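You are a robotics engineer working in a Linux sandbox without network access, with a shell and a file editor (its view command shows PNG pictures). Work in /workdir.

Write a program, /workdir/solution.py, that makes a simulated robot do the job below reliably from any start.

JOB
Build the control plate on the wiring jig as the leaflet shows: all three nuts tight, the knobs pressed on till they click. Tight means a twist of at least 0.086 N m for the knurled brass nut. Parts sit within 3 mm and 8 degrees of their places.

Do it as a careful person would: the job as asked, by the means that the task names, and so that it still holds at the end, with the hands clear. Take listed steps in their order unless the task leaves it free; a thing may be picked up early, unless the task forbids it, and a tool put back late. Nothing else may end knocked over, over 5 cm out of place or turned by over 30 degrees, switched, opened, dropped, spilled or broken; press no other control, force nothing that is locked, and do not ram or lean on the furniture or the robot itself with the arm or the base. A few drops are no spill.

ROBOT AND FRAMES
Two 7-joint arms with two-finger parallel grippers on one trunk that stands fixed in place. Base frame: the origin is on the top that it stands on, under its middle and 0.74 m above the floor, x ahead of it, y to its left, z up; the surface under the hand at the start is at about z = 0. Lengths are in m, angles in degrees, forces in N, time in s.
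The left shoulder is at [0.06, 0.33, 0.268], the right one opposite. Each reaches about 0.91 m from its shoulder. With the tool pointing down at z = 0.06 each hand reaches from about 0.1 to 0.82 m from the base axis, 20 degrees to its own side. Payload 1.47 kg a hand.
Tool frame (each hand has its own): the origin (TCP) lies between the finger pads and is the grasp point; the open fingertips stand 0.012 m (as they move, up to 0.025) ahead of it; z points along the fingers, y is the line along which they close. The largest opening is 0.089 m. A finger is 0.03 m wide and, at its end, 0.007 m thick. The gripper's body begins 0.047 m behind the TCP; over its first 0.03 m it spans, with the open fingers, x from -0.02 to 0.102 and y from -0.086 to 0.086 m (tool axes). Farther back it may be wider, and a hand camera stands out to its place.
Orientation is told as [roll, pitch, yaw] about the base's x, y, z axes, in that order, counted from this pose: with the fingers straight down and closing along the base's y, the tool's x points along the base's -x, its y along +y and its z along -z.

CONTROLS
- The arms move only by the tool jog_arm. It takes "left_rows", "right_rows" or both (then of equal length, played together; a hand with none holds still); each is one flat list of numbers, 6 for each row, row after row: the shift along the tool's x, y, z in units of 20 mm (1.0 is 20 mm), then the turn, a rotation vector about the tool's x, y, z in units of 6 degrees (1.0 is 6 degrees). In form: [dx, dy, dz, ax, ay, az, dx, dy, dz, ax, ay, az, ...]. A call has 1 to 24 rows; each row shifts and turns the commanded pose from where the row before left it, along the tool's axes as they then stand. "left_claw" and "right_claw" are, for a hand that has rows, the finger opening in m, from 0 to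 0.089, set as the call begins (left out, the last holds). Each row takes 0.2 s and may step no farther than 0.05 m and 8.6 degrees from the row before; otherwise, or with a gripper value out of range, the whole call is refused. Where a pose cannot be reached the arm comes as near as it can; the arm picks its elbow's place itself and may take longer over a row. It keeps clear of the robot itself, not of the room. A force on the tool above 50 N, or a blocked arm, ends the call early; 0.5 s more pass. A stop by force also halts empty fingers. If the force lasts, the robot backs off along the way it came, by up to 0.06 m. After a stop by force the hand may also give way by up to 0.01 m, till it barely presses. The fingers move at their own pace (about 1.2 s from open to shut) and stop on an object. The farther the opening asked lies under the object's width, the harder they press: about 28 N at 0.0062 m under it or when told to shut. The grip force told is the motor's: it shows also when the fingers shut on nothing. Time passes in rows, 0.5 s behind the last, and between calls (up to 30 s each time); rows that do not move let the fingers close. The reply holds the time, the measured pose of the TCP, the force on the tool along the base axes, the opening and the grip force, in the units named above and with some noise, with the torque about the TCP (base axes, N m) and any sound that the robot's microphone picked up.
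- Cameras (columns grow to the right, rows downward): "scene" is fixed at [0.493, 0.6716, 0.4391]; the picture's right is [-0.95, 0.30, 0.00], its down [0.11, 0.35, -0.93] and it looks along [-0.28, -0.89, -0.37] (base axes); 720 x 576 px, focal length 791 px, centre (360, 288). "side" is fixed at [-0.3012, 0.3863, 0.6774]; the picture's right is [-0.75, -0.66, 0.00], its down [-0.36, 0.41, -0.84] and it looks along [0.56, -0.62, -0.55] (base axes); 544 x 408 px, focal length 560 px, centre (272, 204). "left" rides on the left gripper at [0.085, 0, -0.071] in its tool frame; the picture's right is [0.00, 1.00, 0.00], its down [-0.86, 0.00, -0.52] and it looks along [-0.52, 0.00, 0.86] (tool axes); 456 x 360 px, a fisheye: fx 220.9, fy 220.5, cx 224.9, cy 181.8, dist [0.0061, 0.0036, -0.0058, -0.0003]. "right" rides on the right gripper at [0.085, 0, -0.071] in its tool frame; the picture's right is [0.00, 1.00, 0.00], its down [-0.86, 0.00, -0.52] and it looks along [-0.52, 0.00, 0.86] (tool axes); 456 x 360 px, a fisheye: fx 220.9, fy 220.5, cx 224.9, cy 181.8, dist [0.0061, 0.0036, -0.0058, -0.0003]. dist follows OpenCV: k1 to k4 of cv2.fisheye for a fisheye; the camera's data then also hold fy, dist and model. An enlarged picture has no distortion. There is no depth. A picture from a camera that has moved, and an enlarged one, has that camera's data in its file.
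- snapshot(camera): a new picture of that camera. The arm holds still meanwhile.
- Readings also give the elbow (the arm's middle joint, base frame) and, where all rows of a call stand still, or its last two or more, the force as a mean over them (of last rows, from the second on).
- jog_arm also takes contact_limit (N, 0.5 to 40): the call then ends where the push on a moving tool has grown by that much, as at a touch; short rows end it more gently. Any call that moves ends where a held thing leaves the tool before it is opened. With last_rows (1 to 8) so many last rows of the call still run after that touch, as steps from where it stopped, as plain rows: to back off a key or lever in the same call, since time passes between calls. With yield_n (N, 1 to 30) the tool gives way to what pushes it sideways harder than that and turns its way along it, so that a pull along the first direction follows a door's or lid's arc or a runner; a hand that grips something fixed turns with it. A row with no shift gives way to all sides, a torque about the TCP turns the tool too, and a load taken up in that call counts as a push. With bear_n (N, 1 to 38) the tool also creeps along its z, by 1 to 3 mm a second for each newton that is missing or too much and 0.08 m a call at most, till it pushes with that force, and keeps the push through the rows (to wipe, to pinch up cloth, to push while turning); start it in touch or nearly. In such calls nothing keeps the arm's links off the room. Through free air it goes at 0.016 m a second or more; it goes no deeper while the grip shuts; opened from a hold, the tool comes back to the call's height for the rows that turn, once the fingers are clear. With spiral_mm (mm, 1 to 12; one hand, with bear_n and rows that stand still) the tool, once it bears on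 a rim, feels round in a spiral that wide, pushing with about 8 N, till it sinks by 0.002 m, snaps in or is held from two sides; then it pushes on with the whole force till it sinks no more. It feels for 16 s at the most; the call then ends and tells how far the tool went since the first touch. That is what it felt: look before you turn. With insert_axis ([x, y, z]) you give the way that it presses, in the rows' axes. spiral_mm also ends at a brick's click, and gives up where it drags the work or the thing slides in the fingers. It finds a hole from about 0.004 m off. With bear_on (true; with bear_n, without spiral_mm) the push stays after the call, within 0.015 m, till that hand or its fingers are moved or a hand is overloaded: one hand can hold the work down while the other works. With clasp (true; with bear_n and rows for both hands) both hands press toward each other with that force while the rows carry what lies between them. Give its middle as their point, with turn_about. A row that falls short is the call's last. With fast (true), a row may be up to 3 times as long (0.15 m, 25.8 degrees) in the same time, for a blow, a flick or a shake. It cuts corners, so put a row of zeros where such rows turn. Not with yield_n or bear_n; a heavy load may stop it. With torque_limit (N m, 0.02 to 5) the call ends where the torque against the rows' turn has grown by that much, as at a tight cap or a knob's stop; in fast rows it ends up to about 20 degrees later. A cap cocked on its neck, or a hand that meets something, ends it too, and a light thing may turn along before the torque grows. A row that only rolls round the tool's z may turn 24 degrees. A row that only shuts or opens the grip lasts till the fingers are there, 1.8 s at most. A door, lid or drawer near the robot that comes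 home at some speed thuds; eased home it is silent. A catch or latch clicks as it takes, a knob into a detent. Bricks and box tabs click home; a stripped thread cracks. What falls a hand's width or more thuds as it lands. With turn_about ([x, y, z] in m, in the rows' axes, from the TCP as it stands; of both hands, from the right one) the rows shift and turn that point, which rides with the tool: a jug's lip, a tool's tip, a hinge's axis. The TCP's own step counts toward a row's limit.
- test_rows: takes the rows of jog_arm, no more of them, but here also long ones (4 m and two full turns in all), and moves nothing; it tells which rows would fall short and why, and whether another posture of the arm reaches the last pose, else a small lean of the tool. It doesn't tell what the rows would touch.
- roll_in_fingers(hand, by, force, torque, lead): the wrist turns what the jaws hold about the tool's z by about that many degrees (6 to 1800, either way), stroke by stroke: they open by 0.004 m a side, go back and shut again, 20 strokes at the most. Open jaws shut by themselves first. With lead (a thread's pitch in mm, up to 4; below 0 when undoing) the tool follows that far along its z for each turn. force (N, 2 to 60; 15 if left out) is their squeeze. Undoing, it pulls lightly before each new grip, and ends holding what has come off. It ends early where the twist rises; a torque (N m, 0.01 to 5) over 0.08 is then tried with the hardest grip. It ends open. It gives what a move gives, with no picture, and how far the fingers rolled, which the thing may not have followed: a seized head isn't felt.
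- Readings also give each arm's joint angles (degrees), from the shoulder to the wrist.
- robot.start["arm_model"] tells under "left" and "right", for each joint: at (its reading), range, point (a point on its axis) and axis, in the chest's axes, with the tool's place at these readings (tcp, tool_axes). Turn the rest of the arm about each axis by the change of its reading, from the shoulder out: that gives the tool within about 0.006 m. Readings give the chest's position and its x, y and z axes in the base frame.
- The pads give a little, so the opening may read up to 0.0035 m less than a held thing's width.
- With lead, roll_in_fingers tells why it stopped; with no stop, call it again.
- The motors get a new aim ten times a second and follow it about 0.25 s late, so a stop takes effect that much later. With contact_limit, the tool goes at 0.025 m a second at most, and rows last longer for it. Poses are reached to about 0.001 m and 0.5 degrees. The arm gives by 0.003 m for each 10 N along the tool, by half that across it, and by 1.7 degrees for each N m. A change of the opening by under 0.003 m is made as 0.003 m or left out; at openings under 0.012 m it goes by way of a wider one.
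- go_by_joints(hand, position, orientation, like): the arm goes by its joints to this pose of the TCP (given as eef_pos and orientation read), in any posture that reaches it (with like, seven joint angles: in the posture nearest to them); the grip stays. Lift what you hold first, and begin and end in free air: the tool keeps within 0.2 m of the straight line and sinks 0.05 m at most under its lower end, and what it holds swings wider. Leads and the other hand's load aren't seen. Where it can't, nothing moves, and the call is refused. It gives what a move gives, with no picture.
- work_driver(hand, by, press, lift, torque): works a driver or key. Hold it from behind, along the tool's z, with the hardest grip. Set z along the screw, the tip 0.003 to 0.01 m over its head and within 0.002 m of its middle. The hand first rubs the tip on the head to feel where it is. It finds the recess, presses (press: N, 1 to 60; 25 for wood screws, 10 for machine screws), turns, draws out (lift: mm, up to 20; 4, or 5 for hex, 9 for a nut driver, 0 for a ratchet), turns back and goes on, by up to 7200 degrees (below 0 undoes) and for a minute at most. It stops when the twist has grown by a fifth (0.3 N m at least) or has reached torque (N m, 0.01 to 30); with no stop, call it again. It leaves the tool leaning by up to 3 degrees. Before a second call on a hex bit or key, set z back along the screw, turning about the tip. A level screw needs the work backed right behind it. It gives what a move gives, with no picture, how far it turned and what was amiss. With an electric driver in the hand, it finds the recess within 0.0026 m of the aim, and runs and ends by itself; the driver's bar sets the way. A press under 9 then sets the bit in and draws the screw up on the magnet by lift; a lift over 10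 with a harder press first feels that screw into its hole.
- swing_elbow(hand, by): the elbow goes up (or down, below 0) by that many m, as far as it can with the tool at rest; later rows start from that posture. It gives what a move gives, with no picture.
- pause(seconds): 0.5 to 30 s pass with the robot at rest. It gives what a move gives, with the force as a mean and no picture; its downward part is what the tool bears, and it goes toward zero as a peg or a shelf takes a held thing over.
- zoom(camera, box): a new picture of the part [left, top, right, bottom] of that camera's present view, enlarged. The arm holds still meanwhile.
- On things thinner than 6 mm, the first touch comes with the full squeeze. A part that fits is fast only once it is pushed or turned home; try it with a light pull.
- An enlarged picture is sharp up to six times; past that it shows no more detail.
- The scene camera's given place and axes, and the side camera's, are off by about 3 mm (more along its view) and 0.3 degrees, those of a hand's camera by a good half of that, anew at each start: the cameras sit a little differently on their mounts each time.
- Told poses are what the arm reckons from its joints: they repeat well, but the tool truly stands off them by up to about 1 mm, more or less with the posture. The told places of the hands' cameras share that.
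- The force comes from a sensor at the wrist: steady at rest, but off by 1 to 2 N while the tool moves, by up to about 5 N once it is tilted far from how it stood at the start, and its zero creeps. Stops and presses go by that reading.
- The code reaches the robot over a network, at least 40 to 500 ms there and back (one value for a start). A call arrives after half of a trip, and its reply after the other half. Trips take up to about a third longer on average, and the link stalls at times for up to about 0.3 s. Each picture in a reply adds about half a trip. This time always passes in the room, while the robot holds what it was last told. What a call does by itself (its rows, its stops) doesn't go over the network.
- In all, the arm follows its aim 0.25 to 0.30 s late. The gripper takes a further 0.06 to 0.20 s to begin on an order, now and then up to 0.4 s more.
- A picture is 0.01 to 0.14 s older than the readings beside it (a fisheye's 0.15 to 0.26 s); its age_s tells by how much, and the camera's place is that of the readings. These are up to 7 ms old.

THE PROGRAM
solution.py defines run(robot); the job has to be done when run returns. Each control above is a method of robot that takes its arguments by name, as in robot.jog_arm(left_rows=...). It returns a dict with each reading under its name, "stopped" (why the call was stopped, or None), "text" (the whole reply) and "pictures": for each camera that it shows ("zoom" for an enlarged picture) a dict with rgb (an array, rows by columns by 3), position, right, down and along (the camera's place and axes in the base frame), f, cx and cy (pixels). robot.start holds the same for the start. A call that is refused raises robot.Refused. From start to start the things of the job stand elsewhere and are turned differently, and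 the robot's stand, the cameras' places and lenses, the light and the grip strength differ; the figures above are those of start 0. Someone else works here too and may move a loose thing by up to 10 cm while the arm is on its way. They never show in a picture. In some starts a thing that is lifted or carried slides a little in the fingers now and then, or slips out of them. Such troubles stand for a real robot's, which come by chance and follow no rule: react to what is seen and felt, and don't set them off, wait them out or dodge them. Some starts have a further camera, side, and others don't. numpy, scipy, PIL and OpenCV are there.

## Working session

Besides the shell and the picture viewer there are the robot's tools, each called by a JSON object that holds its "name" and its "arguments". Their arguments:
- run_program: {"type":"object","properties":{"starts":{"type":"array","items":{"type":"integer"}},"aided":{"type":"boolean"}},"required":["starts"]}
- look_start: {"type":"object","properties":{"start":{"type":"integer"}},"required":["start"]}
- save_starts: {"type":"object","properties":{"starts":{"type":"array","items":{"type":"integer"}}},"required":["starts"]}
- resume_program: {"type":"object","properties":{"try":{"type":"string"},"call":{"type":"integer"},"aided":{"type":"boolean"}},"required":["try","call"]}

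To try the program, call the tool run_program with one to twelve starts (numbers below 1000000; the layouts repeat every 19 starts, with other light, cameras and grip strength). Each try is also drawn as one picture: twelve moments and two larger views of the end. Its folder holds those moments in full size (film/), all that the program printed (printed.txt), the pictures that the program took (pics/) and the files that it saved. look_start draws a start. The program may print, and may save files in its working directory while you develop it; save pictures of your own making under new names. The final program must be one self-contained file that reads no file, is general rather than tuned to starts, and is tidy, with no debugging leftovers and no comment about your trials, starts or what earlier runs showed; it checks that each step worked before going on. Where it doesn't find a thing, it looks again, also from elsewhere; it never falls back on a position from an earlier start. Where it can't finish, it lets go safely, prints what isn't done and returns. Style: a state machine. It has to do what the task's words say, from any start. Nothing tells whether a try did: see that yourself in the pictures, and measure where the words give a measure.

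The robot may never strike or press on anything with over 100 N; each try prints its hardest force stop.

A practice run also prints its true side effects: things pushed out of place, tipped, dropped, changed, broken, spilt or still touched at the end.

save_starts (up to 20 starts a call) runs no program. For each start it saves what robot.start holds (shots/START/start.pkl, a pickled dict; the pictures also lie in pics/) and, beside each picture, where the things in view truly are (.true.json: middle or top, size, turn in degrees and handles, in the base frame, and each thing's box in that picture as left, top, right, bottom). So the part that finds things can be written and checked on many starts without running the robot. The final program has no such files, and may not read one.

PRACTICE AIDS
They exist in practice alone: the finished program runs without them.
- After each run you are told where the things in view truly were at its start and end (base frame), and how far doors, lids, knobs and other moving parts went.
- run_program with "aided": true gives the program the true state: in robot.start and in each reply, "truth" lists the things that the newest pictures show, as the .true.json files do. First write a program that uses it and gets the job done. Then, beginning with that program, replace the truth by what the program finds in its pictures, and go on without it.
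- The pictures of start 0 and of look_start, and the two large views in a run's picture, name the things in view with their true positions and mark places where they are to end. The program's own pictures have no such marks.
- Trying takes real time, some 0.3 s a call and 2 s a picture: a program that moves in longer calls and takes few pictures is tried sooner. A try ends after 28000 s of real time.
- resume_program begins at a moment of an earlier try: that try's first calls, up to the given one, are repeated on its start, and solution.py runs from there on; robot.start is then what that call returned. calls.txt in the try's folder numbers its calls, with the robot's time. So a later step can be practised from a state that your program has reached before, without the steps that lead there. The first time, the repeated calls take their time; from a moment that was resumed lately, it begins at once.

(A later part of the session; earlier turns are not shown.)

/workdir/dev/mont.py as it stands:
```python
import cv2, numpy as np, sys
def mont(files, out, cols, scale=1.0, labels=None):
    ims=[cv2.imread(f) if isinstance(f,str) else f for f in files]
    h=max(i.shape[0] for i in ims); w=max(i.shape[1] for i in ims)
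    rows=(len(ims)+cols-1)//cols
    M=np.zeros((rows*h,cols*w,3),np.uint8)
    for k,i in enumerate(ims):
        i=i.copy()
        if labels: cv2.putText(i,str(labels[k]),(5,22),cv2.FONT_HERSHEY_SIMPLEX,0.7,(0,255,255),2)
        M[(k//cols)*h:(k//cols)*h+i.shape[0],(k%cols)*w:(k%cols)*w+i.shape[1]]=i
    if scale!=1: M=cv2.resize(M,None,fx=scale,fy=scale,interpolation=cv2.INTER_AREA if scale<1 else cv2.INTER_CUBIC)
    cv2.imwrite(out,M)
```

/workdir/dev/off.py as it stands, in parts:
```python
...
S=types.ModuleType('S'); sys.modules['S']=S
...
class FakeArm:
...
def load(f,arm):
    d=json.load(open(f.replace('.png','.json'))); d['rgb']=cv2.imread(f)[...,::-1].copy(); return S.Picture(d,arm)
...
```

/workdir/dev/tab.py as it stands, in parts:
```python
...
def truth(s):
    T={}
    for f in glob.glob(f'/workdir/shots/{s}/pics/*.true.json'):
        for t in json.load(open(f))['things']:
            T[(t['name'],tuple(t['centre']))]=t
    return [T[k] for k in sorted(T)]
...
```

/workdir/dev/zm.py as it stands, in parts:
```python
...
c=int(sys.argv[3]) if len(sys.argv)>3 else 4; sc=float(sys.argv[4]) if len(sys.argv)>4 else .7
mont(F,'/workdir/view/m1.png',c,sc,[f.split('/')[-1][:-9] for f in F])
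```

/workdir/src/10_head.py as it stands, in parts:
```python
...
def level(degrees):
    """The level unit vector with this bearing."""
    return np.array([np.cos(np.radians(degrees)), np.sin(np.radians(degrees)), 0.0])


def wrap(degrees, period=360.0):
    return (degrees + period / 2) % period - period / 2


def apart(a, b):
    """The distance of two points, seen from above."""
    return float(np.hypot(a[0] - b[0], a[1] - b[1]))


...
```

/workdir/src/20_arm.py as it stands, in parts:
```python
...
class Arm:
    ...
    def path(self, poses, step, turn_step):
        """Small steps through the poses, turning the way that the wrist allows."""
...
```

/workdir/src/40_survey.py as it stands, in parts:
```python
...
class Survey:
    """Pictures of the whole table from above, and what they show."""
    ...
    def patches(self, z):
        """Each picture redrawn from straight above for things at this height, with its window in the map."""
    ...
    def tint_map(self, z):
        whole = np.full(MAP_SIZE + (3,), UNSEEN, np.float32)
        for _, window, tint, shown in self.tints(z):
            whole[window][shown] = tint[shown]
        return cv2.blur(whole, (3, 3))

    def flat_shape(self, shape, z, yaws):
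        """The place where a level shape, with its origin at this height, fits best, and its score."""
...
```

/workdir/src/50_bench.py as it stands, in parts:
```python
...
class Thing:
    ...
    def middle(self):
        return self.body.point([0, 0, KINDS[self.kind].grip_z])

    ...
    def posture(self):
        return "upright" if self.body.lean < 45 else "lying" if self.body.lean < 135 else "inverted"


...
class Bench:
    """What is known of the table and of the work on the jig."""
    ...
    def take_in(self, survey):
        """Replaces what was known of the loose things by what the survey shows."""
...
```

```bash
cd /workdir; cat exp/common.py; cat dev/off.py; cat dev/tab.py; cat /tmp/t2.py; ls exp dev runs
```

```text
import pickle
np.set_printoptions(precision=2,suppress=True,linewidth=160)
class X:
    def __init__(s,robot):
        s.robot=robot; s.rd=dict(robot.start)
        if 'left' not in robot.start.get('pictures',{}) or 'arm_model' not in robot.start:
            robot.start['pictures']=pickle.load(open('/workdir/shots/0/start.pkl','rb'))['pictures']
        s.L=Arm(robot,'left',s.rd); s.R=Arm(robot,'right',s.rd)
    def st(s,tag=''):
        a=s.L; print(tag,a.p,'err',a.p-a.aim[0],'F',a.read('force'),'T',a.read('ft_torque').round(3).tolist(),'w',round(a.opening,1),s.rd['left_finger_force'],s.rd['clock'],*[l.split('; the commanded')[0].replace('stopped in row','row').replace('the force on the tool changed by as much as was asked','touch') for l in s.rd['text'].split('\n') if not l.startswith(('left_','right_','chest','clock','left joints','right joints'))])
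    def park(s,a):
        a.move(Pose(at_height(a.shoulder+[300,0,0],420),90)); a.call('swing_elbow',hand=a.name,by=0.3)
        a.move(Pose(at_height(a.shoulder+[70,0,0],560),90))
    def calibrate(s,xy):
        L=s.L; c=at_height(xy,22); V=[]
        for yaw,z in ((0,200),(0,85),(90,85),(180,85),(265,85),(90,200)):
            L.move(Pose(at_height(c,z),yaw).shifted(-level(yaw)*(0 if z<100 else -20)),opening=89)
            V.append(L.look([c+[a,b,0] for a in(-30,30) for b in ((-70,70) if z<100 else (-105,105))]))
            if len(V)==1: b,sc=V[0].search([Body(JIG,c,turn('z',180+a)) for a in (-2,0,2)],12); b=fit(V,b,[3,3,.3,0,0,2])
        s.jig=fit(V,b,[3,3,.5,.1,.1,2],reach=4,mount_doubt=np.array([2,2,2,.2,.2,.2]))
        print('jig',s.jig.p,s.jig.yaw,[round(v.support(s.jig),2) for v in V],L.mount[:3]@CAMERA_AXES,np.degrees(L.mount[3:]))
        print('each',[(fit([v],s.jig,[2,2,0,0,0,1]).p-s.jig.p)[:2].round(2).tolist() for v in V])
    def held(s,b): return Body(b.shape,(b.p-s.L.p)@s.L.R,s.L.R.T@b.R)
    def out(s,h): return Body(h.shape,s.L.p+s.L.R@h.p,s.L.R@h.R)
    def tilt(s,b): return np.degrees(b.R[:2,2])
    def find_pot(s,xy,r=15):
        v=s.L.look_at(at_height(xy,14),r+26)
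        c,s1=v.search([Body(POT_BODY,at_height(xy,0))],r); c,s2=v.search([Body(POT,c.p,turn('z',a)) for a in range(0,360,6)],1)
        c=fit([v],c,[2,2,.3,0,0,5]); print('pot',c.p,round(c.yaw,1),round(s1,2),round(s2,2),round(v.support(c),2)); return c
    def pot(s,xy,k,err=(0,0)):
        L=s.L; L.move(Pose(at_height(L.p,max(L.p[2],110)),L.pose.yaw),Pose(at_height(xy,110),90),opening=18)
        c=s.find_pot(xy); yaw=c.yaw+180; w=L.winding(Pose(c.p,yaw)); yaw+=np.clip(w,20,340)-w
        L.move(Pose(at_height(c.p,85),yaw)); c=s.find_pot(c.p,4)
        L.move(Pose(at_height(c.p,65),yaw)); L.settle(Pose(at_height(c.p,46),yaw)); s.st('over')
        L.feel(-12*UP); s.st('touch'); L.grip(0); s.st('grip'); h=s.held(c); print('held',h.p)
        L.move(L.pose.at_height(105)); t=s.jig.point([0,PITCH*k,0]); yaw=wrap(yaw+s.jig.yaw-c.yaw)
        L.move(Pose(at_height(t,105),yaw),Pose(at_height(t,70),yaw))
        b=s.out(h); v=L.look_at(b.p+5*UP,32); b=fit([v],b,[2,.5,.5,1,3,5],axes=L.R); h=s.held(b); print('inhand',h.p,s.tilt(b),b.yaw,v.support(b))
        j=fit([v],s.jig,[1,1,0,0,0,.2],others=[b]); print('jig here',j.p-s.jig.p,v.support(j,[b]))
        yaw+=wrap(j.yaw-b.yaw); po=Pose.placing(h.p,j.point([0,PITCH*k,1.5])+[*err,0],yaw); L.settle(po); s.st('above'); print('miss',L.p-po.p)
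        L.feel(-14*UP); s.st('down'); z=s.out(h).p[2]; print('bottom z',z)
        if z>15.5:
            L.jog([np.zeros(6)]*3,bear_n=8,spiral_mm=3); L.resync(); s.st('spiral'); print('bottom z',s.out(h).p[2])
        L.grip(18); s.st('open'); L.move(L.pose.at_height(90))
        b=Body(POT,s.jig.point([0,PITCH*k,-8]),s.jig.R); v=L.look_at(b.p+20*UP,30)
        b2=fit([v],b,[1,1,1,4,4,5],others=[Body(Shape([],boxes=[([-38,-100,-22],[38,100,0])]),s.jig.p,s.jig.R)]); print('seated',b2.p-b.p,s.tilt(b2),wrap(b2.yaw-b.yaw),v.support(b2))

    def restore(s):
        s.jig=Body(JIG,np.array([305.842,-69.667,21.63]),turn('z',179.945)); s.L.mount=np.array([0.1164,-1.476,-3.1498,0.0004,0.000176,0.00032])
    def seated(s):
        L=s.L; blk=Body(Shape([],boxes=[([-38,-100,-22],[38,100,0])]),s.jig.p,s.jig.R); out=[]
        for k in (-1,0,1):
            b=Body(POT,s.jig.point([0,PITCH*k,-8.7]),s.jig.R); v=L.look_at(b.p+20*UP,26)
            b2=fit([v],b,[1,1,.2,2,2,5],others=[blk]); print('seated',b2.p-b.p,s.tilt(b2),wrap(b2.yaw-b.yaw),v.support(b2,[blk]),b2.point([0,0,23.5])); out.append(b2)
        return out
    def plate(s,xy,yaw,err=(0,0)):
        L=s.L; L.move(L.pose.at_height(110),Pose(at_height(s.jig.p,110),0),opening=89); pots=s.seated()
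        c=Body(PLATE,at_height(xy,REST_TOP),turn('z',yaw)); L.move(Pose(at_height(xy,120),yaw+90),opening=48)
        v=L.look(c.point([[a,b,0] for a in(-25,25) for b in(-90,90)])); c,sc=v.search([replace(c,R=turn('z',yaw+a)) for a in(-2,-1,0,1,2)],6); c=fit([v],c,[2,2,.3,0,0,2]); print('plate',c.p,c.yaw,sc,v.support(c))
        po=Pose(at_height(c.point([0,22,0]),REST_TOP-1.5+tip_ahead(34)),c.yaw+90); L.move(po.shifted(25*UP)); L.settle(po.shifted(8*UP)); L.feel(-8*UP); s.st('at'); L.grip(20); s.st('grip'); h=s.held(c); print('held',h.p)
        L.move(L.pose.at_height(100)); L.move(Pose(at_height(s.jig.p,100),90),Pose(at_height(s.jig.p,76),90))
        b=s.out(h); v=L.look(b.point([[a,c,0] for a in(-25,25) for c in(-60,90)])); b=fit([v],b,[2,1,.5,1,2,2],axes=L.R); h=s.held(b); print('inhand',h.p,s.tilt(b),b.yaw,v.support(b))
        T=np.array([q.point([0,0,23.5]) for q in pots]); t=T.mean(0); yaw=90+wrap(bearing(T[0]-T[2])-90-b.yaw,180); print(t,yaw)
        po=Pose.placing(h.p,at_height(t,49)+[*err,0],yaw); L.settle(po); L.feel(-9*UP); s.st('shafts'); L.settle(po.shifted(-10.5*UP)); print('miss',L.p-po.p); L.feel(-15*UP); s.st('down'); print('bottom z',s.out(h).p[2])
        if s.out(h).p[2]>28.5:
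            L.jog([np.zeros(6)]*3,bear_n=4,spiral_mm=2); L.resync(); s.st('spiral'); print('bottom z',s.out(h).p[2])
        L.grip(44); s.st('open'); L.move(L.pose.at_height(110),opening=44)
        b=Body(PLATE,at_height(t,26.7),b.R); v=L.look(b.point([[a,c,0] for a in(-25,25) for c in(-90,90)])); b=fit([v],b,[1,1,2,3,3,2]); print('placed',b.p,s.tilt(b),b.yaw,v.support(b))
    def nut_pick(s,xy):
        L=s.L; L.move(L.pose.at_height(100),Pose(at_height(xy,100),120),Pose(at_height(xy,75),120),opening=26)
        c=Body(NUT,at_height(xy,NUT_ON_PEG)); v=L.look_at(c.p,22); c,sc=v.search([c],8,.5); c=fit([v],c,[2,2,.3,0,0,0],reach=1); print('nut',c.p,sc,v.support(c))
        L.settle(Pose(at_height(c.p,NUT_ON_PEG+TIP+9),120)); L.feel(-7.6*UP); s.st('at'); L.grip(8); s.st('grip'); h=s.held(c); print('held',h.p)
        L.move(L.pose.shifted(12*UP),step=3); L.move(L.pose.at_height(100)); s.st('lift'); return h
    def nut_place(s,h,k,err=(0,0),Y=90):
        L=s.L; t=s.jig.point([0,PITCH*k,-8.7]); L.move(Pose(at_height(t,100),Y),Pose(at_height(t,80),Y))
        b=s.out(h); v=L.look([b.p+[a,c,z] for a in(-14,14) for c in(-14,14) for z in(-35,8)]); b=fit([v],b,[2,.5,.5,1,3,0],axes=L.R); h=s.held(b); print('inhand',h.p,s.tilt(b),v.support(b))
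        STEM=Shape([ring(4.5,BUSHING_TOP,count=16),ring(2.3,SHAFT_TOP,count=12),ring(5,16,count=16)],[(4.5,16,BUSHING_TOP),(3.0,BUSHING_TOP,SHAFT_TOP-.6)])
        q=fit([v],Body(STEM,t),[1,1,.1,0,0,0],others=[b]); print('stem',q.p,v.support(q,[b]))
        po=Pose.placing(h.p,at_height(q.p,48)+[*err,0],Y); L.settle(po); L.feel(-8*UP); L.settle(po.shifted(-9.5*UP)); print('miss',L.p-po.p); L.feel(-8*UP); s.st('down'); print('bottom z',s.out(h).p[2]); return h
    def knob_pick(s,xy,Y=90):
        L=s.L; L.move(L.pose.at_height(100),Pose(at_height(xy,100),Y),Pose(at_height(xy,70),Y),opening=30)
        c=Body(KNOB,at_height(xy,0)); v=L.look_at(c.p+8*UP,24); c,sc=v.search([c],8,.5); c=fit([v],c,[2,2,.3,0,0,0],reach=1); print('knob',c.p,sc,v.support(c))
        L.settle(Pose(at_height(c.p,TIP+21),Y)); L.feel(-16*UP); s.st('at'); L.grip(8); s.st('grip'); h=s.held(c); print('held',h.p)
        L.move(L.pose.at_height(110)); s.st('lift'); return h
    def knob_place(s,h,k,err=(0,0),Y=90):
        L=s.L; t=s.jig.point([0,PITCH*k,-8.7]); L.move(Pose(at_height(t,110),Y),Pose(at_height(t,96),Y))
        b=s.out(h); v=L.look([b.p+[a,c,z] for a in(-14,14) for c in(-14,14) for z in(-38,18)]); b=fit([v],b,[2,.5,.5,1,3,0],axes=L.R); h=s.held(b); print('inhand',h.p,s.tilt(b),v.support(b))
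        STEM=Shape([ring(7.9,22.6),ring(4.77,22.6),ring(2.3,SHAFT_TOP,count=12)],[(7.9,16.6,22.6),(3.0,BUSHING_TOP,SHAFT_TOP-.6)])
        q,sc=v.search([Body(STEM,t)],5,.5,others=[b]); q=fit([v],q,[1,1,.1,0,0,0],others=[b]); print('stem',q.p,v.support(q,[b]))
        po=Pose.placing(h.p,at_height(q.p,49)+[*err,0],Y); L.settle(po); print('miss',L.p-po.p); L.feel(-14*UP); s.st('down'); print('bottom z',s.out(h).p[2]); return h
"""Offline helpers (development only)."""
import sys,json,glob,cv2,numpy as np,types
sys.path.insert(0,'/workdir'); sys.path.insert(0,'/workdir/dev')
from mont import mont
S=types.ModuleType('S'); sys.modules['S']=S
exec(compile(''.join(open(f).read() for f in sorted(glob.glob('/workdir/src/*.py'))),'src','exec'),S.__dict__)
np.set_printoptions(precision=2,suppress=True,linewidth=160)
class FakeArm:
    def __init__(s,opening=89,mount=None): s.opening=opening; s.mount=np.zeros(6) if mount is None else np.array(mount,float); s.name='left'
def load(f,arm):
    d=json.load(open(f.replace('.png','.json'))); d['rgb']=cv2.imread(f)[...,::-1].copy(); return S.Picture(d,arm)
def draw(pic,*bodies,others=()):
    im=pic.rgb[...,::-1].copy()
    for b in bodies:
        P,u,n=pic.outline(b,others)
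        for a in u: cv2.circle(im,(int(a[0]*16),int(a[1]*16)),14,(0,255,0),-1,cv2.LINE_AA,4)
    return im
import json,glob,pickle,sys
def truth(s):
    T={}
    for f in glob.glob(f'/workdir/shots/{s}/pics/*.true.json'):
        for t in json.load(open(f))['things']:
            T[(t['name'],tuple(t['centre']))]=t
    return [T[k] for k in sorted(T)]
if __name__=='__main__':
  for s in map(int,sys.argv[1:]):
    T=truth(s)
    print('==',s)
    for n in ['black dome knob','control pot','control plate','knob board','control plate leaflet']:
        print('   ',n[:22].ljust(22),' | '.join(f"{t['centre']} y{t['yaw']:.0f} t{t['tilt']}" for t in T if t['name']==n))
    o=set(t['name'] for t in T)-{'black dome knob','control pot','control plate','knob board','control plate leaflet','knurled brass nut','plate rest','pole piece'}
    if o: print('    other',o)
import sys,time; sys.path.insert(0,'/workdir/dev')
from off import *
from tab import truth
N={'pot':'control pot','nut':'knurled brass nut','knob':'black dome knob'}
for s in (1,2,3,4,6,9,11,12,13,15):
    t=time.time(); arm=FakeArm(0); V=[load(f,arm) for f in sorted(glob.glob(f'/workdir/runs/018_start{s}/pics/*_zoom.png'))]
    sv=S.Survey(list(zip([np.array([x,y,0.]) for y in (190,-10,-210,-410) for x in (100,280,460)],V))); T=truth(s)
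    g=lambda n:[x for x in T if x['name']==n]
    j,sj=sv.flat_shape(S.JIG,22,range(170,191,2)); p,sp=sv.flat_shape(S.PLATE,14.1,range(-90,90,3))
    print(s,'jig',j.p[:2].round(),round(j.yaw%360,1),round(sj,2),'plate',(p.p-1000*np.array(g('control plate')[0]['centre']))[:2].round(),round(p.yaw-90-g('control plate')[0]['yaw']),round(sp,2),
      'board',[((b.p-1000*np.array(g('knob board')[0]['centre']))[:2].round().tolist(),(2*b.shape.boxes[0][1][:2]).round().tolist()) for b in sv.boards()][-1:],'leaf',[(b.p[:2].round().tolist(),round(b.yaw),round(b.shape.boxes[0][1][1])) for b in sv.leaflets(p)],g('control plate leaflet')[0]['centre'][:2])
    o=''
    for k in N:
        C=[1000*np.array(x['centre']) for x in g(N[k])]
        o+=' '+k+':'+' '.join(('%.2f'%a+('*' if min(S.apart(q,c) for c in C)<12 else '(%d,%d)'%(q[0],q[1]))) for a,q,_ in sv.spots(k)[:6])
    print('    ',o,round(time.time()-t,1))
dev:
__pycache__
kin.py
lib0.py
m_jig.py
m_pot.py
m_rest.py
meas.py
mont.py
off.py
tab.py
topdown.py
zm.py

exp:
common.py
e1.py
e2.py
e3.py

runs:
002_start0
003_start0
004_start0
005_start0
006_start0
007_start0
008_start13
009_start0
010_start0
011_start0
012_start0
013_start0
014_start0
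015_start0
016_start0
017_start0
018_start1
018_start11
018_start12
018_start13
018_start15
018_start2
018_start3
018_start4
018_start6
018_start9
019_start1
019_start12
```

View /workdir/start0/pics/000_scene.png

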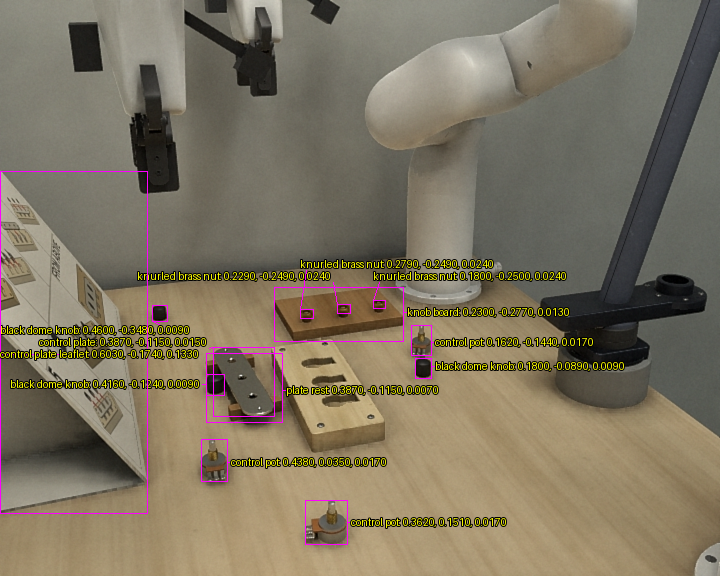

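```bash
cd /workdir; python3 /tmp/t2.py; nproc; free -g; python3 dev/tab.py $(seq 0 18) | grep -v leaflet | cut -c1-170
```

```text
1 jig [303. -69.] 180.1 0.93 plate [-3.  1.] 0 0.83 board [([-2.0, 2.0], [110.0, 149.0])] leaf [([492.0, -10.0], 0, 174)] [0.61, -0.045]
      pot:0.42(222,-289) 0.25* 0.24* 0.23* 0.20(427,38) 0.17(243,-134) nut:0.22* 0.22* 0.22* knob:1.02* 0.83* 0.78* 0.66(491,149) 0.66(491,111) 0.61(491,9) 1.8
2 jig [307. -70.] 180.0 0.93 plate [ 0. -1.] 0 0.84 board [([3.0, 1.0], [109.0, 147.0])] leaf [([490.0, -36.0], -1, 198)] [0.583, -0.059]
      pot:0.25* 0.24* 0.24* 0.19(547,-240) 0.17(171,-81) 0.17(423,12) nut:0.26* 0.26* 0.24* knob:1.10* 1.02* 0.94* 0.74(544,-222) 0.63(502,-169) 0.63(502,-133) 1.7
3 jig [307. -68.] 179.9 0.94 plate [1. 2.] 0 0.81 board [([-15.0, 604.0], [39.0, 168.0])] leaf [([494.0, -47.0], -2, 215)] [0.596, -0.051]
      pot:0.26* 0.25* 0.24* 0.19(549,-224) 0.18(185,-269) 0.17(372,-40) nut:0.25* 0.25* 0.24* knob:1.04* 0.99* 0.85* 0.67(548,-206) 0.61(500,154) 0.59(500,117) 1.6
4 jig [304. -68.] 180.2 0.94 plate [-1.  2.] 0 0.82 board [([0.0, 2.0], [109.0, 149.0])] leaf [([490.0, -90.0], 1, 220)] [0.584, -0.088]
      pot:0.42(349,-322) 0.26* 0.25* 0.25* 0.22(392,98) 0.19(556,-275) nut:0.26* 0.24* 0.24* knob:1.10* 1.03* 0.88* 0.82(552,-257) 0.80(551,-222) 0.69(569,-101) 1.6
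6 jig [305. -71.] 180.0 0.93 plate [-1. -1.] 0 0.84 board [([-28.0, 601.0], [42.0, 168.0])] leaf [([495.0, -16.0], 0, 173)] [0.606, -0.095]
      pot:0.25* 0.24* 0.24* 0.18(372,-84) 0.18(199,-231) 0.16(439,-85) nut:0.25* 0.25* 0.24* knob:1.05* 0.99* 0.97* 0.89(574,-267) 0.74(574,-233) 0.69(495,144) 1.6
9 jig [ 304. -168.] 179.9 0.95 plate [-1.  2.] 0 0.86 board [([-54.0, 625.0], [90.0, 168.0])] leaf [([496.0, -100.0], 2, 218)] [0.591, -0.099]
      pot:0.32(422,-449) 0.24* 0.23* 0.19(564,-286) 0.18* 0.17(325,-280) nut:0.27* 0.26* 0.24* knob:1.09* 1.04* 1.03* 0.92* 0.80(561,-269) 0.80(559,-235) 1.7
11 jig [ 258. -120.] 180.1 0.94 plate [2. 0.] 0 0.87 board [([6.0, 567.0], [90.0, 169.0])] leaf [([476.0, 278.0], 1, 46), ([479.0, -54.0], -2, 219)] [0.571, -0.058]
      pot:0.41(298,-321) 0.24* 0.24* 0.23* 0.23(532,298) 0.19(532,-236) nut:0.26* 0.25* 0.24* knob:1.10* 1.06* 0.81(530,-219) 0.80* 0.70(505,11) 0.63(504,113) 1.7
12 jig [253. -69.] 179.8 0.93 plate [-3.  1.] 0 0.89 board [([-44.0, 598.0], [38.0, 170.0])] leaf [([473.0, 304.0], 0, 19), ([447.0, -22.0], 1, 221)] [0.542, -0.022]
      pot:0.24* 0.24* 0.23* 0.19(505,-200) 0.19(502,-118) 0.17(305,-67) nut:0.26* 0.25* 0.25* knob:1.04* 1.00* 0.72* 0.56(491,113) 0.55(487,289) 0.53(492,152) 1.6
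13 jig [202. -70.] 180.1 0.95 plate [-2.  0.] 0 0.88 board [([-66.0, 564.0], [40.0, 170.0])] leaf [([423.0, 304.0], 0, 20), ([425.0, -84.0], 2, 220)] [0.521, -0.08]
      pot:0.26* 0.26* 0.23* 0.20(484,-264) 0.18(368,-82) 0.17(250,-130) nut:0.26* 0.25* 0.24* knob:1.09* 1.04* 0.89* 0.77(482,-251) 0.74(481,-216) 0.67(494,109) 1.6
15 jig [ 259. -120.] 180.1 0.93 plate [3. 0.] 0 0.86 board [([4.0, 1.0], [148.0, 112.0])] leaf [([478.0, 278.0], 0, 46), ([450.0, -38.0], 1, 219)] [0.541, -0.038]
      pot:0.24* 0.24* 0.23(534,298) 0.23* 0.19(509,-214) 0.18(411,-269) nut:0.25* 0.24* 0.24* knob:1.10* 1.04* 0.87* 0.74(506,-201) 0.55(508,150) 0.52(564,97) 1.7
2
               total        used        free      shared  buff/cache   available
Mem:               3           0           3           0           0           3
Swap:              0           0           0
== 0
    black dome knob        [0.18, -0.089, 0.009] y29 t0 | [0.416, -0.124, 0.009] y-134 t0 | [0.46, -0.348, 0.009] y-23 t0
    control pot            [0.162, -0.144, 0.017] y150 t0 | [0.362, 0.151, 0.017] y81 t0 | [0.438, 0.035, 0.017] y178 t0
    control plate          [0.387, -0.115, 0.015] y-85 t0
    knob board             [0.23, -0.277, 0.013] y-89 t0
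== 1
    black dome knob        [0.227, -0.285, 0.023] y-147 t0 | [0.246, -0.135, 0.009] y102 t0 | [0.428, 0.036, 0.009] y29 t180
    control pot            [0.104, 0.114, 0.017] y-168 t0 | [0.274, 0.169, 0.017] y87 t0 | [0.378, 0.194, 0.017] y52 t0
    control plate          [0.4, -0.093, 0.015] y-82 t0
    knob board             [0.226, -0.278, 0.013] y-93 t0
== 2
    black dome knob        [0.168, -0.081, 0.009] y-66 t0 | [0.415, -0.391, 0.009] y142 t0 | [0.422, 0.011, 0.009] y149 t90
    control pot            [0.189, 0.064, 0.017] y96 t0 | [0.28, 0.113, 0.017] y-38 t0 | [0.351, 0.098, 0.017] y17 t0
    control plate          [0.401, -0.08, 0.015] y-97 t0
    knob board             [0.24, -0.267, 0.013] y-118 t0
== 3
    black dome knob        [0.183, -0.271, 0.009] y71 t0 | [0.37, -0.042, 0.009] y-160 t0 | [0.376, 0.064, 0.009] y150 t0
    control pot            [0.285, 0.051, 0.017] y150 t0 | [0.294, 0.17, 0.017] y45 t0 | [0.386, 0.171, 0.017] y-154 t0
    control plate          [0.41, -0.025, 0.015] y-67 t0
    knob board             [0.347, -0.311, 0.013] y-88 t0
== 4
    black dome knob        [0.348, -0.315, 0.023] y-63 t0 | [0.392, 0.097, 0.009] y-61 t90 | [0.465, -0.33, 0.009] y-113 t0
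    control pot            [0.172, -0.018, 0.017] y83 t0 | [0.248, -0.062, 0.017] y180 t0 | [0.268, 0.165, 0.017] y-82 t0
    control plate          [0.416, -0.038, 0.015] y-104 t0
    knob board             [0.31, -0.277, 0.013] y-120 t0
== 5
    black dome knob        [0.218, -0.325, 0.009] y-79 t0 | [0.218, -0.009, 0.009] y-177 t0 | [0.264, -0.354, 0.009] y-102 t0
    control pot            [0.106, -0.025, 0.017] y-54 t0 | [0.154, -0.137, 0.017] y107 t0 | [0.224, -0.08, 0.017] y34 t0
    control plate          [0.389, -0.02, 0.015] y-92 t0
    knob board             [0.369, -0.31, 0.013] y-87 t0
== 6
    black dome knob        [0.199, -0.231, 0.009] y141 t0 | [0.372, -0.083, 0.009] y-41 t0 | [0.476, -0.144, 0.009] y-98 t0
    control pot            [0.285, 0.074, 0.017] y142 t0 | [0.305, 0.18, 0.017] y-45 t0 | [0.364, -0.004, 0.017] y34 t0
    control plate          [0.441, -0.017, 0.015] y-94 t0
    knob board             [0.359, -0.309, 0.013] y-65 t0
== 7
    black dome knob        [0.18, -0.236, 0.009] y-1 t0 | [0.329, -0.285, 0.009] y-100 t0 | [0.426, -0.313, 0.009] y-71 t0
    control pot            [0.155, -0.166, 0.017] y-120 t0 | [0.16, 0.06, 0.017] y48 t0 | [0.314, -0.038, 0.017] y76 t0
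    control plate          [0.339, -0.189, 0.015] y-96 t0
    knob board             [0.258, -0.388, 0.013] y-90 t0
== 8
    black dome knob        [0.241, -0.357, 0.009] y-157 t0 | [0.255, -0.02, 0.009] y41 t0 | [0.491, -0.249, 0.009] y-27 t0
    control pot            [0.216, -0.17, 0.017] y-13 t0 | [0.356, 0.189, 0.017] y-131 t0 | [0.409, -0.169, 0.017] y-66 t0
    control plate          [0.416, 0.009, 0.015] y-77 t0
    knob board             [0.376, -0.301, 0.013] y-100 t0
== 9
    black dome knob        [0.238, -0.41, 0.009] y-159 t0 | [0.326, -0.282, 0.009] y-163 t0 | [0.419, -0.441, 0.023] y4 t0
    control pot            [0.038, -0.108, 0.017] y-110 t0 | [0.192, -0.279, 0.017] y-154 t0 | [0.379, 0.071, 0.017] y33 t0
    control plate          [0.392, -0.138, 0.015] y-98 t0
    knob board             [0.384, -0.404, 0.013] y-94 t0
== 10
    black dome knob        [0.248, 0.021, 0.009] y-107 t0 | [0.418, -0.345, 0.009] y-120 t0 | [0.45, -0.214, 0.009] y-84 t0
    control pot            [0.194, -0.091, 0.017] y27 t0 | [0.323, 0.169, 0.017] y-66 t0 | [0.365, 0.1, 0.017] y73 t0
    control plate          [0.41, -0.035, 0.015] y-95 t0
    knob board             [0.315, -0.299, 0.013] y-89 t0
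== 11
    black dome knob        [0.295, -0.315, 0.023] y70 t0 | [0.334, -0.422, 0.009] y34 t0 | [0.372, 0.082, 0.009] y163 t90
    control pot            [0.139, -0.075, 0.017] y-179 t0 | [0.255, 0.007, 0.017] y103 t0 | [0.304, 0.178, 0.017] y70 t0
    control plate          [0.355, -0.063, 0.015] y-77 t0
    knob board             [0.275, -0.299, 0.013] y-90 t0
== 12
    black dome knob        [0.186, -0.331, 0.009] y-110 t0 | [0.271, -0.245, 0.009] y-172 t90 | [0.306, -0.069, 0.009] y-67 t90
    control pot            [0.125, -0.127, 0.017] y-35 t0 | [0.325, 0.09, 0.017] y7 t0 | [0.383, 0.102, 0.017] y-142 t0
    control plate          [0.346, -0.091, 0.015] y-92 t0
    knob board             [0.322, -0.304, 0.013] y-62 t0
== 13
    black dome knob        [0.113, -0.164, 0.009] y-136 t0 | [0.253, -0.131, 0.009] y122 t0 | [0.37, -0.082, 0.009] y-3 t0
    control pot            [0.086, 0.077, 0.017] y72 t0 | [0.156, 0.061, 0.017] y49 t0 | [0.262, -0.067, 0.017] y171 t0
    control plate          [0.32, -0.07, 0.015] y-90 t0
    knob board             [0.293, -0.271, 0.013] y-111 t0
== 14
    black dome knob        [0.45, -0.315, 0.009] y112 t0 | [0.493, -0.089, 0.009] y3 t0 | [0.499, -0.182, 0.009] y41 t90
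    control pot            [0.229, -0.143, 0.017] y153 t0 | [0.241, 0.186, 0.017] y141 t0 | [0.392, 0.105, 0.017] y-90 t0
    control plate          [0.418, -0.083, 0.015] y-88 t0
    knob board             [0.281, -0.319, 0.013] y-86 t0
== 15
    black dome knob        [0.124, -0.217, 0.009] y147 t0 | [0.378, -0.039, 0.026] y160 t0 | [0.407, -0.269, 0.009] y-127 t0
    control pot            [0.092, 0.018, 0.017] y70 t0 | [0.316, 0.084, 0.017] y-82 t0 | [0.33, 0.175, 0.017] y27 t0
    control plate          [0.381, -0.039, 0.015] y-82 t0
    knob board             [0.269, -0.331, 0.013] y-86 t0
== 16
    black dome knob        [0.274, -0.181, 0.009] y86 t0 | [0.33, -0.184, 0.009] y-59 t0 | [0.35, -0.405, 0.009] y-28 t90
    control pot            [0.247, -0.045, 0.017] y133 t0 | [0.25, 0.14, 0.017] y-149 t0 | [0.468, 0.052, 0.017] y97 t0
    control plate          [0.397, -0.038, 0.015] y-94 t0
    knob board             [0.367, -0.298, 0.013] y-118 t0
== 17
    black dome knob        [0.164, -0.119, 0.009] y29 t0 | [0.437, -0.269, 0.023] y-95 t0 | [0.496, -0.064, 0.009] y-135 t0
    control pot            [0.213, -0.063, 0.017] y-68 t0 | [0.226, -0.114, 0.017] y-1 t0 | [0.403, 0.226, 0.017] y134 t0
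    control plate          [0.429, -0.049, 0.015] y-88 t0
    knob board             [0.413, -0.242, 0.013] y-97 t0
== 18
    black dome knob        [0.288, -0.308, 0.023] y55 t0 | [0.432, -0.23, 0.009] y-106 t0 | [0.498, 0.002, 0.009] y111 t0
    control pot            [0.267, 0.19, 0.017] y-52 t0 | [0.318, 0.058, 0.017] y-112 t0 | [0.445, 0.164, 0.017] y84 t0
    control plate          [0.385, -0.06, 0.015] y-86 t0
    knob board             [0.22, -0.264, 0.013] y-87 t0
```

```bash
cd /workdir; cat > /tmp/t3.py <<'EOF'
import sys,time; sys.path.insert(0,'/workdir/dev')
from off import *
from tab import truth
N={'pot':'control pot','nut':'knurled brass nut','knob':'black dome knob','plate':'control plate'}
for s in (1,2,3,4,6,9,11,12,13,15):
    t=time.time(); arm=FakeArm(0); V=[load(f,arm) for f in sorted(glob.glob(f'/workdir/runs/018_start{s}/pics/*_zoom.png'))]
    sv=S.Survey(list(zip([np.array([x,y,0.]) for y in (190,-10,-210,-410) for x in (100,280,460)],V))); T=truth(s)
    B=S.Bench(); B.jig,sj=sv.flat_shape(S.JIG,22,range(170,191,2)); B.take_in(sv)
    print('==',s,round(time.time()-t,1))
    for k in ('knob','pot','nut'):
        o=''
        for th in B.loose:
            if th.kind!=k: continue
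            C=[x for x in T if x['name']==N[k]]; x=min(C,key=lambda x:S.apart(1000*np.array(x['centre']),th.middle)); c=1000*np.array(x['centre'])
            if k=='pot': c=c-5*S.level(x['yaw']-90)
            d=S.apart(c,th.middle)
            o+=' | %s f%.0f s%.2f d%.0f'%(th.posture[:3],th.floor,th.score,d)+(' y%.0f'%S.wrap(th.body.yaw-x['yaw']+90) if k=='pot' else '')+(' T%d z%d'%(x['tilt'],c[2]) if k=='knob' else '')+(' FALSE%s'%th.middle[:2].round() if d>10 else '')
        print('  ',k,o)
EOF
python3 /tmp/t3.py
```

```text
== 1 3.6
   knob  | inv f0 s0.84 d3 T180 z9 | upr f0 s0.74 d4 T0 z9 | upr f14 s0.76 d2 T0 z23
   pot  | upr f0 s0.73 d3 y1 | upr f0 s0.79 d3 y1 | upr f0 s0.82 d4 y1 | upr f0 s0.67 d455 y46 FALSE[ 561. -218.] | lyi f0 s0.35 d486 y-68 FALSE[ 563. -250.]
   nut  | upr f14 s0.92 d3 | upr f14 s0.90 d3 | upr f21 s0.92 d2
== 2 3.6
   knob  | upr f0 s0.70 d2 T0 z9 | upr f0 s0.58 d4 T0 z9 | lyi f0 s0.69 d1 T90 z9
   pot  | upr f0 s0.73 d4 y2 | upr f0 s0.69 d2 y-0 | upr f0 s0.71 d1 y1 | upr f0 s0.34 d395 y145 FALSE[ 546. -240.] | lyi f0 s0.33 d424 y-123 FALSE[ 549. -271.]
   nut  | upr f14 s0.84 d2 | upr f14 s0.87 d2 | upr f14 s0.92 d3
== 3 3.1
   knob  | upr f0 s0.73 d4 T0 z9 | upr f0 s0.67 d3 T0 z9 | upr f0 s0.60 d3 T0 z9
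   pot  | upr f0 s0.64 d2 y-163 | upr f0 s0.70 d3 y1 | upr f0 s0.73 d2 y-1
   nut  | upr f14 s0.95 d3 | upr f14 s0.93 d2 | upr f14 s0.94 d2
== 4 3.3
   knob  | upr f0 s0.74 d2 T0 z9 | lyi f0 s0.71 d3 T90 z9 | upr f14 s0.74 d1 T0 z23
   pot  | upr f0 s0.68 d1 y-0 | upr f0 s0.69 d2 y0 | upr f0 s0.71 d1 y-1 | upr f0 s0.33 d386 y63 FALSE[ 549. -310.]
   nut  | upr f21 s0.84 d1 | upr f14 s0.90 d1 | upr f14 s0.94 d0
== 6 3.5
   knob  | upr f0 s0.67 d0 T0 z9 | upr f0 s0.69 d1 T0 z9 | upr f0 s0.67 d1 T0 z9 | lyi f0 s0.43 d154 T0 z9 FALSE[ 569. -267.] | inv f0 s0.40 d128 T0 z9 FALSE[ 572. -229.]
   pot  | upr f0 s0.58 d1 y-120 | upr f0 s0.71 d2 y1 | upr f0 s0.70 d2 y-0
   nut  | upr f14 s0.93 d2 | upr f14 s0.93 d2 | upr f14 s0.94 d2
== 9 3.6
   knob  | upr f0 s0.74 d3 T0 z9 | upr f14 s0.76 d4 T0 z23 | upr f0 s0.73 d3 T0 z9
   pot  | upr f0 s0.66 d2 y1 | upr f0 s0.71 d2 y0 | upr f0 s0.71 d1 y40 | upr f0 s0.32 d361 y37 FALSE[ 553. -320.]
   nut  | upr f14 s0.79 d1 | upr f14 s0.89 d1 | upr f14 s0.90 d1
== 11 3.2
   knob  | upr f0 s0.83 d3 T0 z9 | lyi f0 s0.82 d2 T90 z9 | upr f14 s0.77 d3 T0 z23
   pot  | upr f0 s0.75 d2 y2 | upr f0 s0.67 d2 y1 | upr f0 s0.72 d3 y0
   nut  | upr f14 s0.89 d2 | upr f14 s0.89 d3 | upr f14 s0.93 d3
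== 12 3.2
   knob  | upr f0 s0.74 d3 T0 z9 | upr f0 s0.60 d3 T90 z9 | lyi f0 s0.57 d2 T90 z9
   pot  | upr f0 s0.67 d3 y-0 | upr f0 s0.68 d2 y1 | upr f0 s0.70 d3 y-1
   nut  | upr f14 s0.85 d4 | upr f14 s0.90 d1 | upr f14 s0.86 d2
== 13 3.3
   knob  | upr f0 s0.71 d2 T0 z9 | upr f0 s0.76 d4 T0 z9 | inv f0 s0.65 d3 T0 z9
   pot  | upr f0 s0.71 d3 y-0 | upr f0 s0.76 d3 y-0 | upr f0 s0.82 d3 y0
   nut  | upr f21 s0.84 d3 | upr f14 s0.88 d3 | upr f21 s0.93 d3
== 15 3.2
   knob  | upr f0 s0.69 d3 T0 z9 | upr f0 s0.75 d4 T0 z9 | upr f16 s0.78 d3 T0 z26
   pot  | upr f0 s0.74 d3 y1 | upr f0 s0.70 d3 y-1 | upr f0 s0.76 d4 y-1
   nut  | upr f14 s0.92 d4 | upr f14 s0.93 d4 | upr f14 s0.95 d5
```

```bash
cd /workdir; cat > /tmp/t4.py <<'EOF'
import sys,time; sys.path.insert(0,'/workdir/dev')
from off import *
ims=[]
for s in (1,6,11):
    arm=FakeArm(0); V=[load(f,arm) for f in sorted(glob.glob(f'/workdir/runs/018_start{s}/pics/*_zoom.png'))]
    sv=S.Survey(list(zip([np.array([x,y,0.]) for y in (190,-10,-210,-410) for x in (100,280,460)],V)))
    whole=np.zeros(S.MAP_SIZE+(3,),np.float32)
    for p,w,logs,shown in sv.patches(0): whole[w][shown]=np.exp(logs[shown])-10
    grey=sv.tint_map(0)@np.float32([0,-1,-1])>0.12
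    a=np.clip(whole[...,::-1],0,255).astype(np.uint8); b=a.copy(); b[grey]=(255,0,255)
    ims+= [a[::-1,::-1].copy(),b[::-1,::-1].copy()]
im=np.vstack([np.hstack(ims[i:i+2]) for i in (0,2,4)]); cv2.imwrite('view/m1.png',cv2.resize(im,None,fx=.6,fy=.6,interpolation=cv2.INTER_AREA))
EOF
python3 /tmp/t4.py
```

```text
(no output)
```

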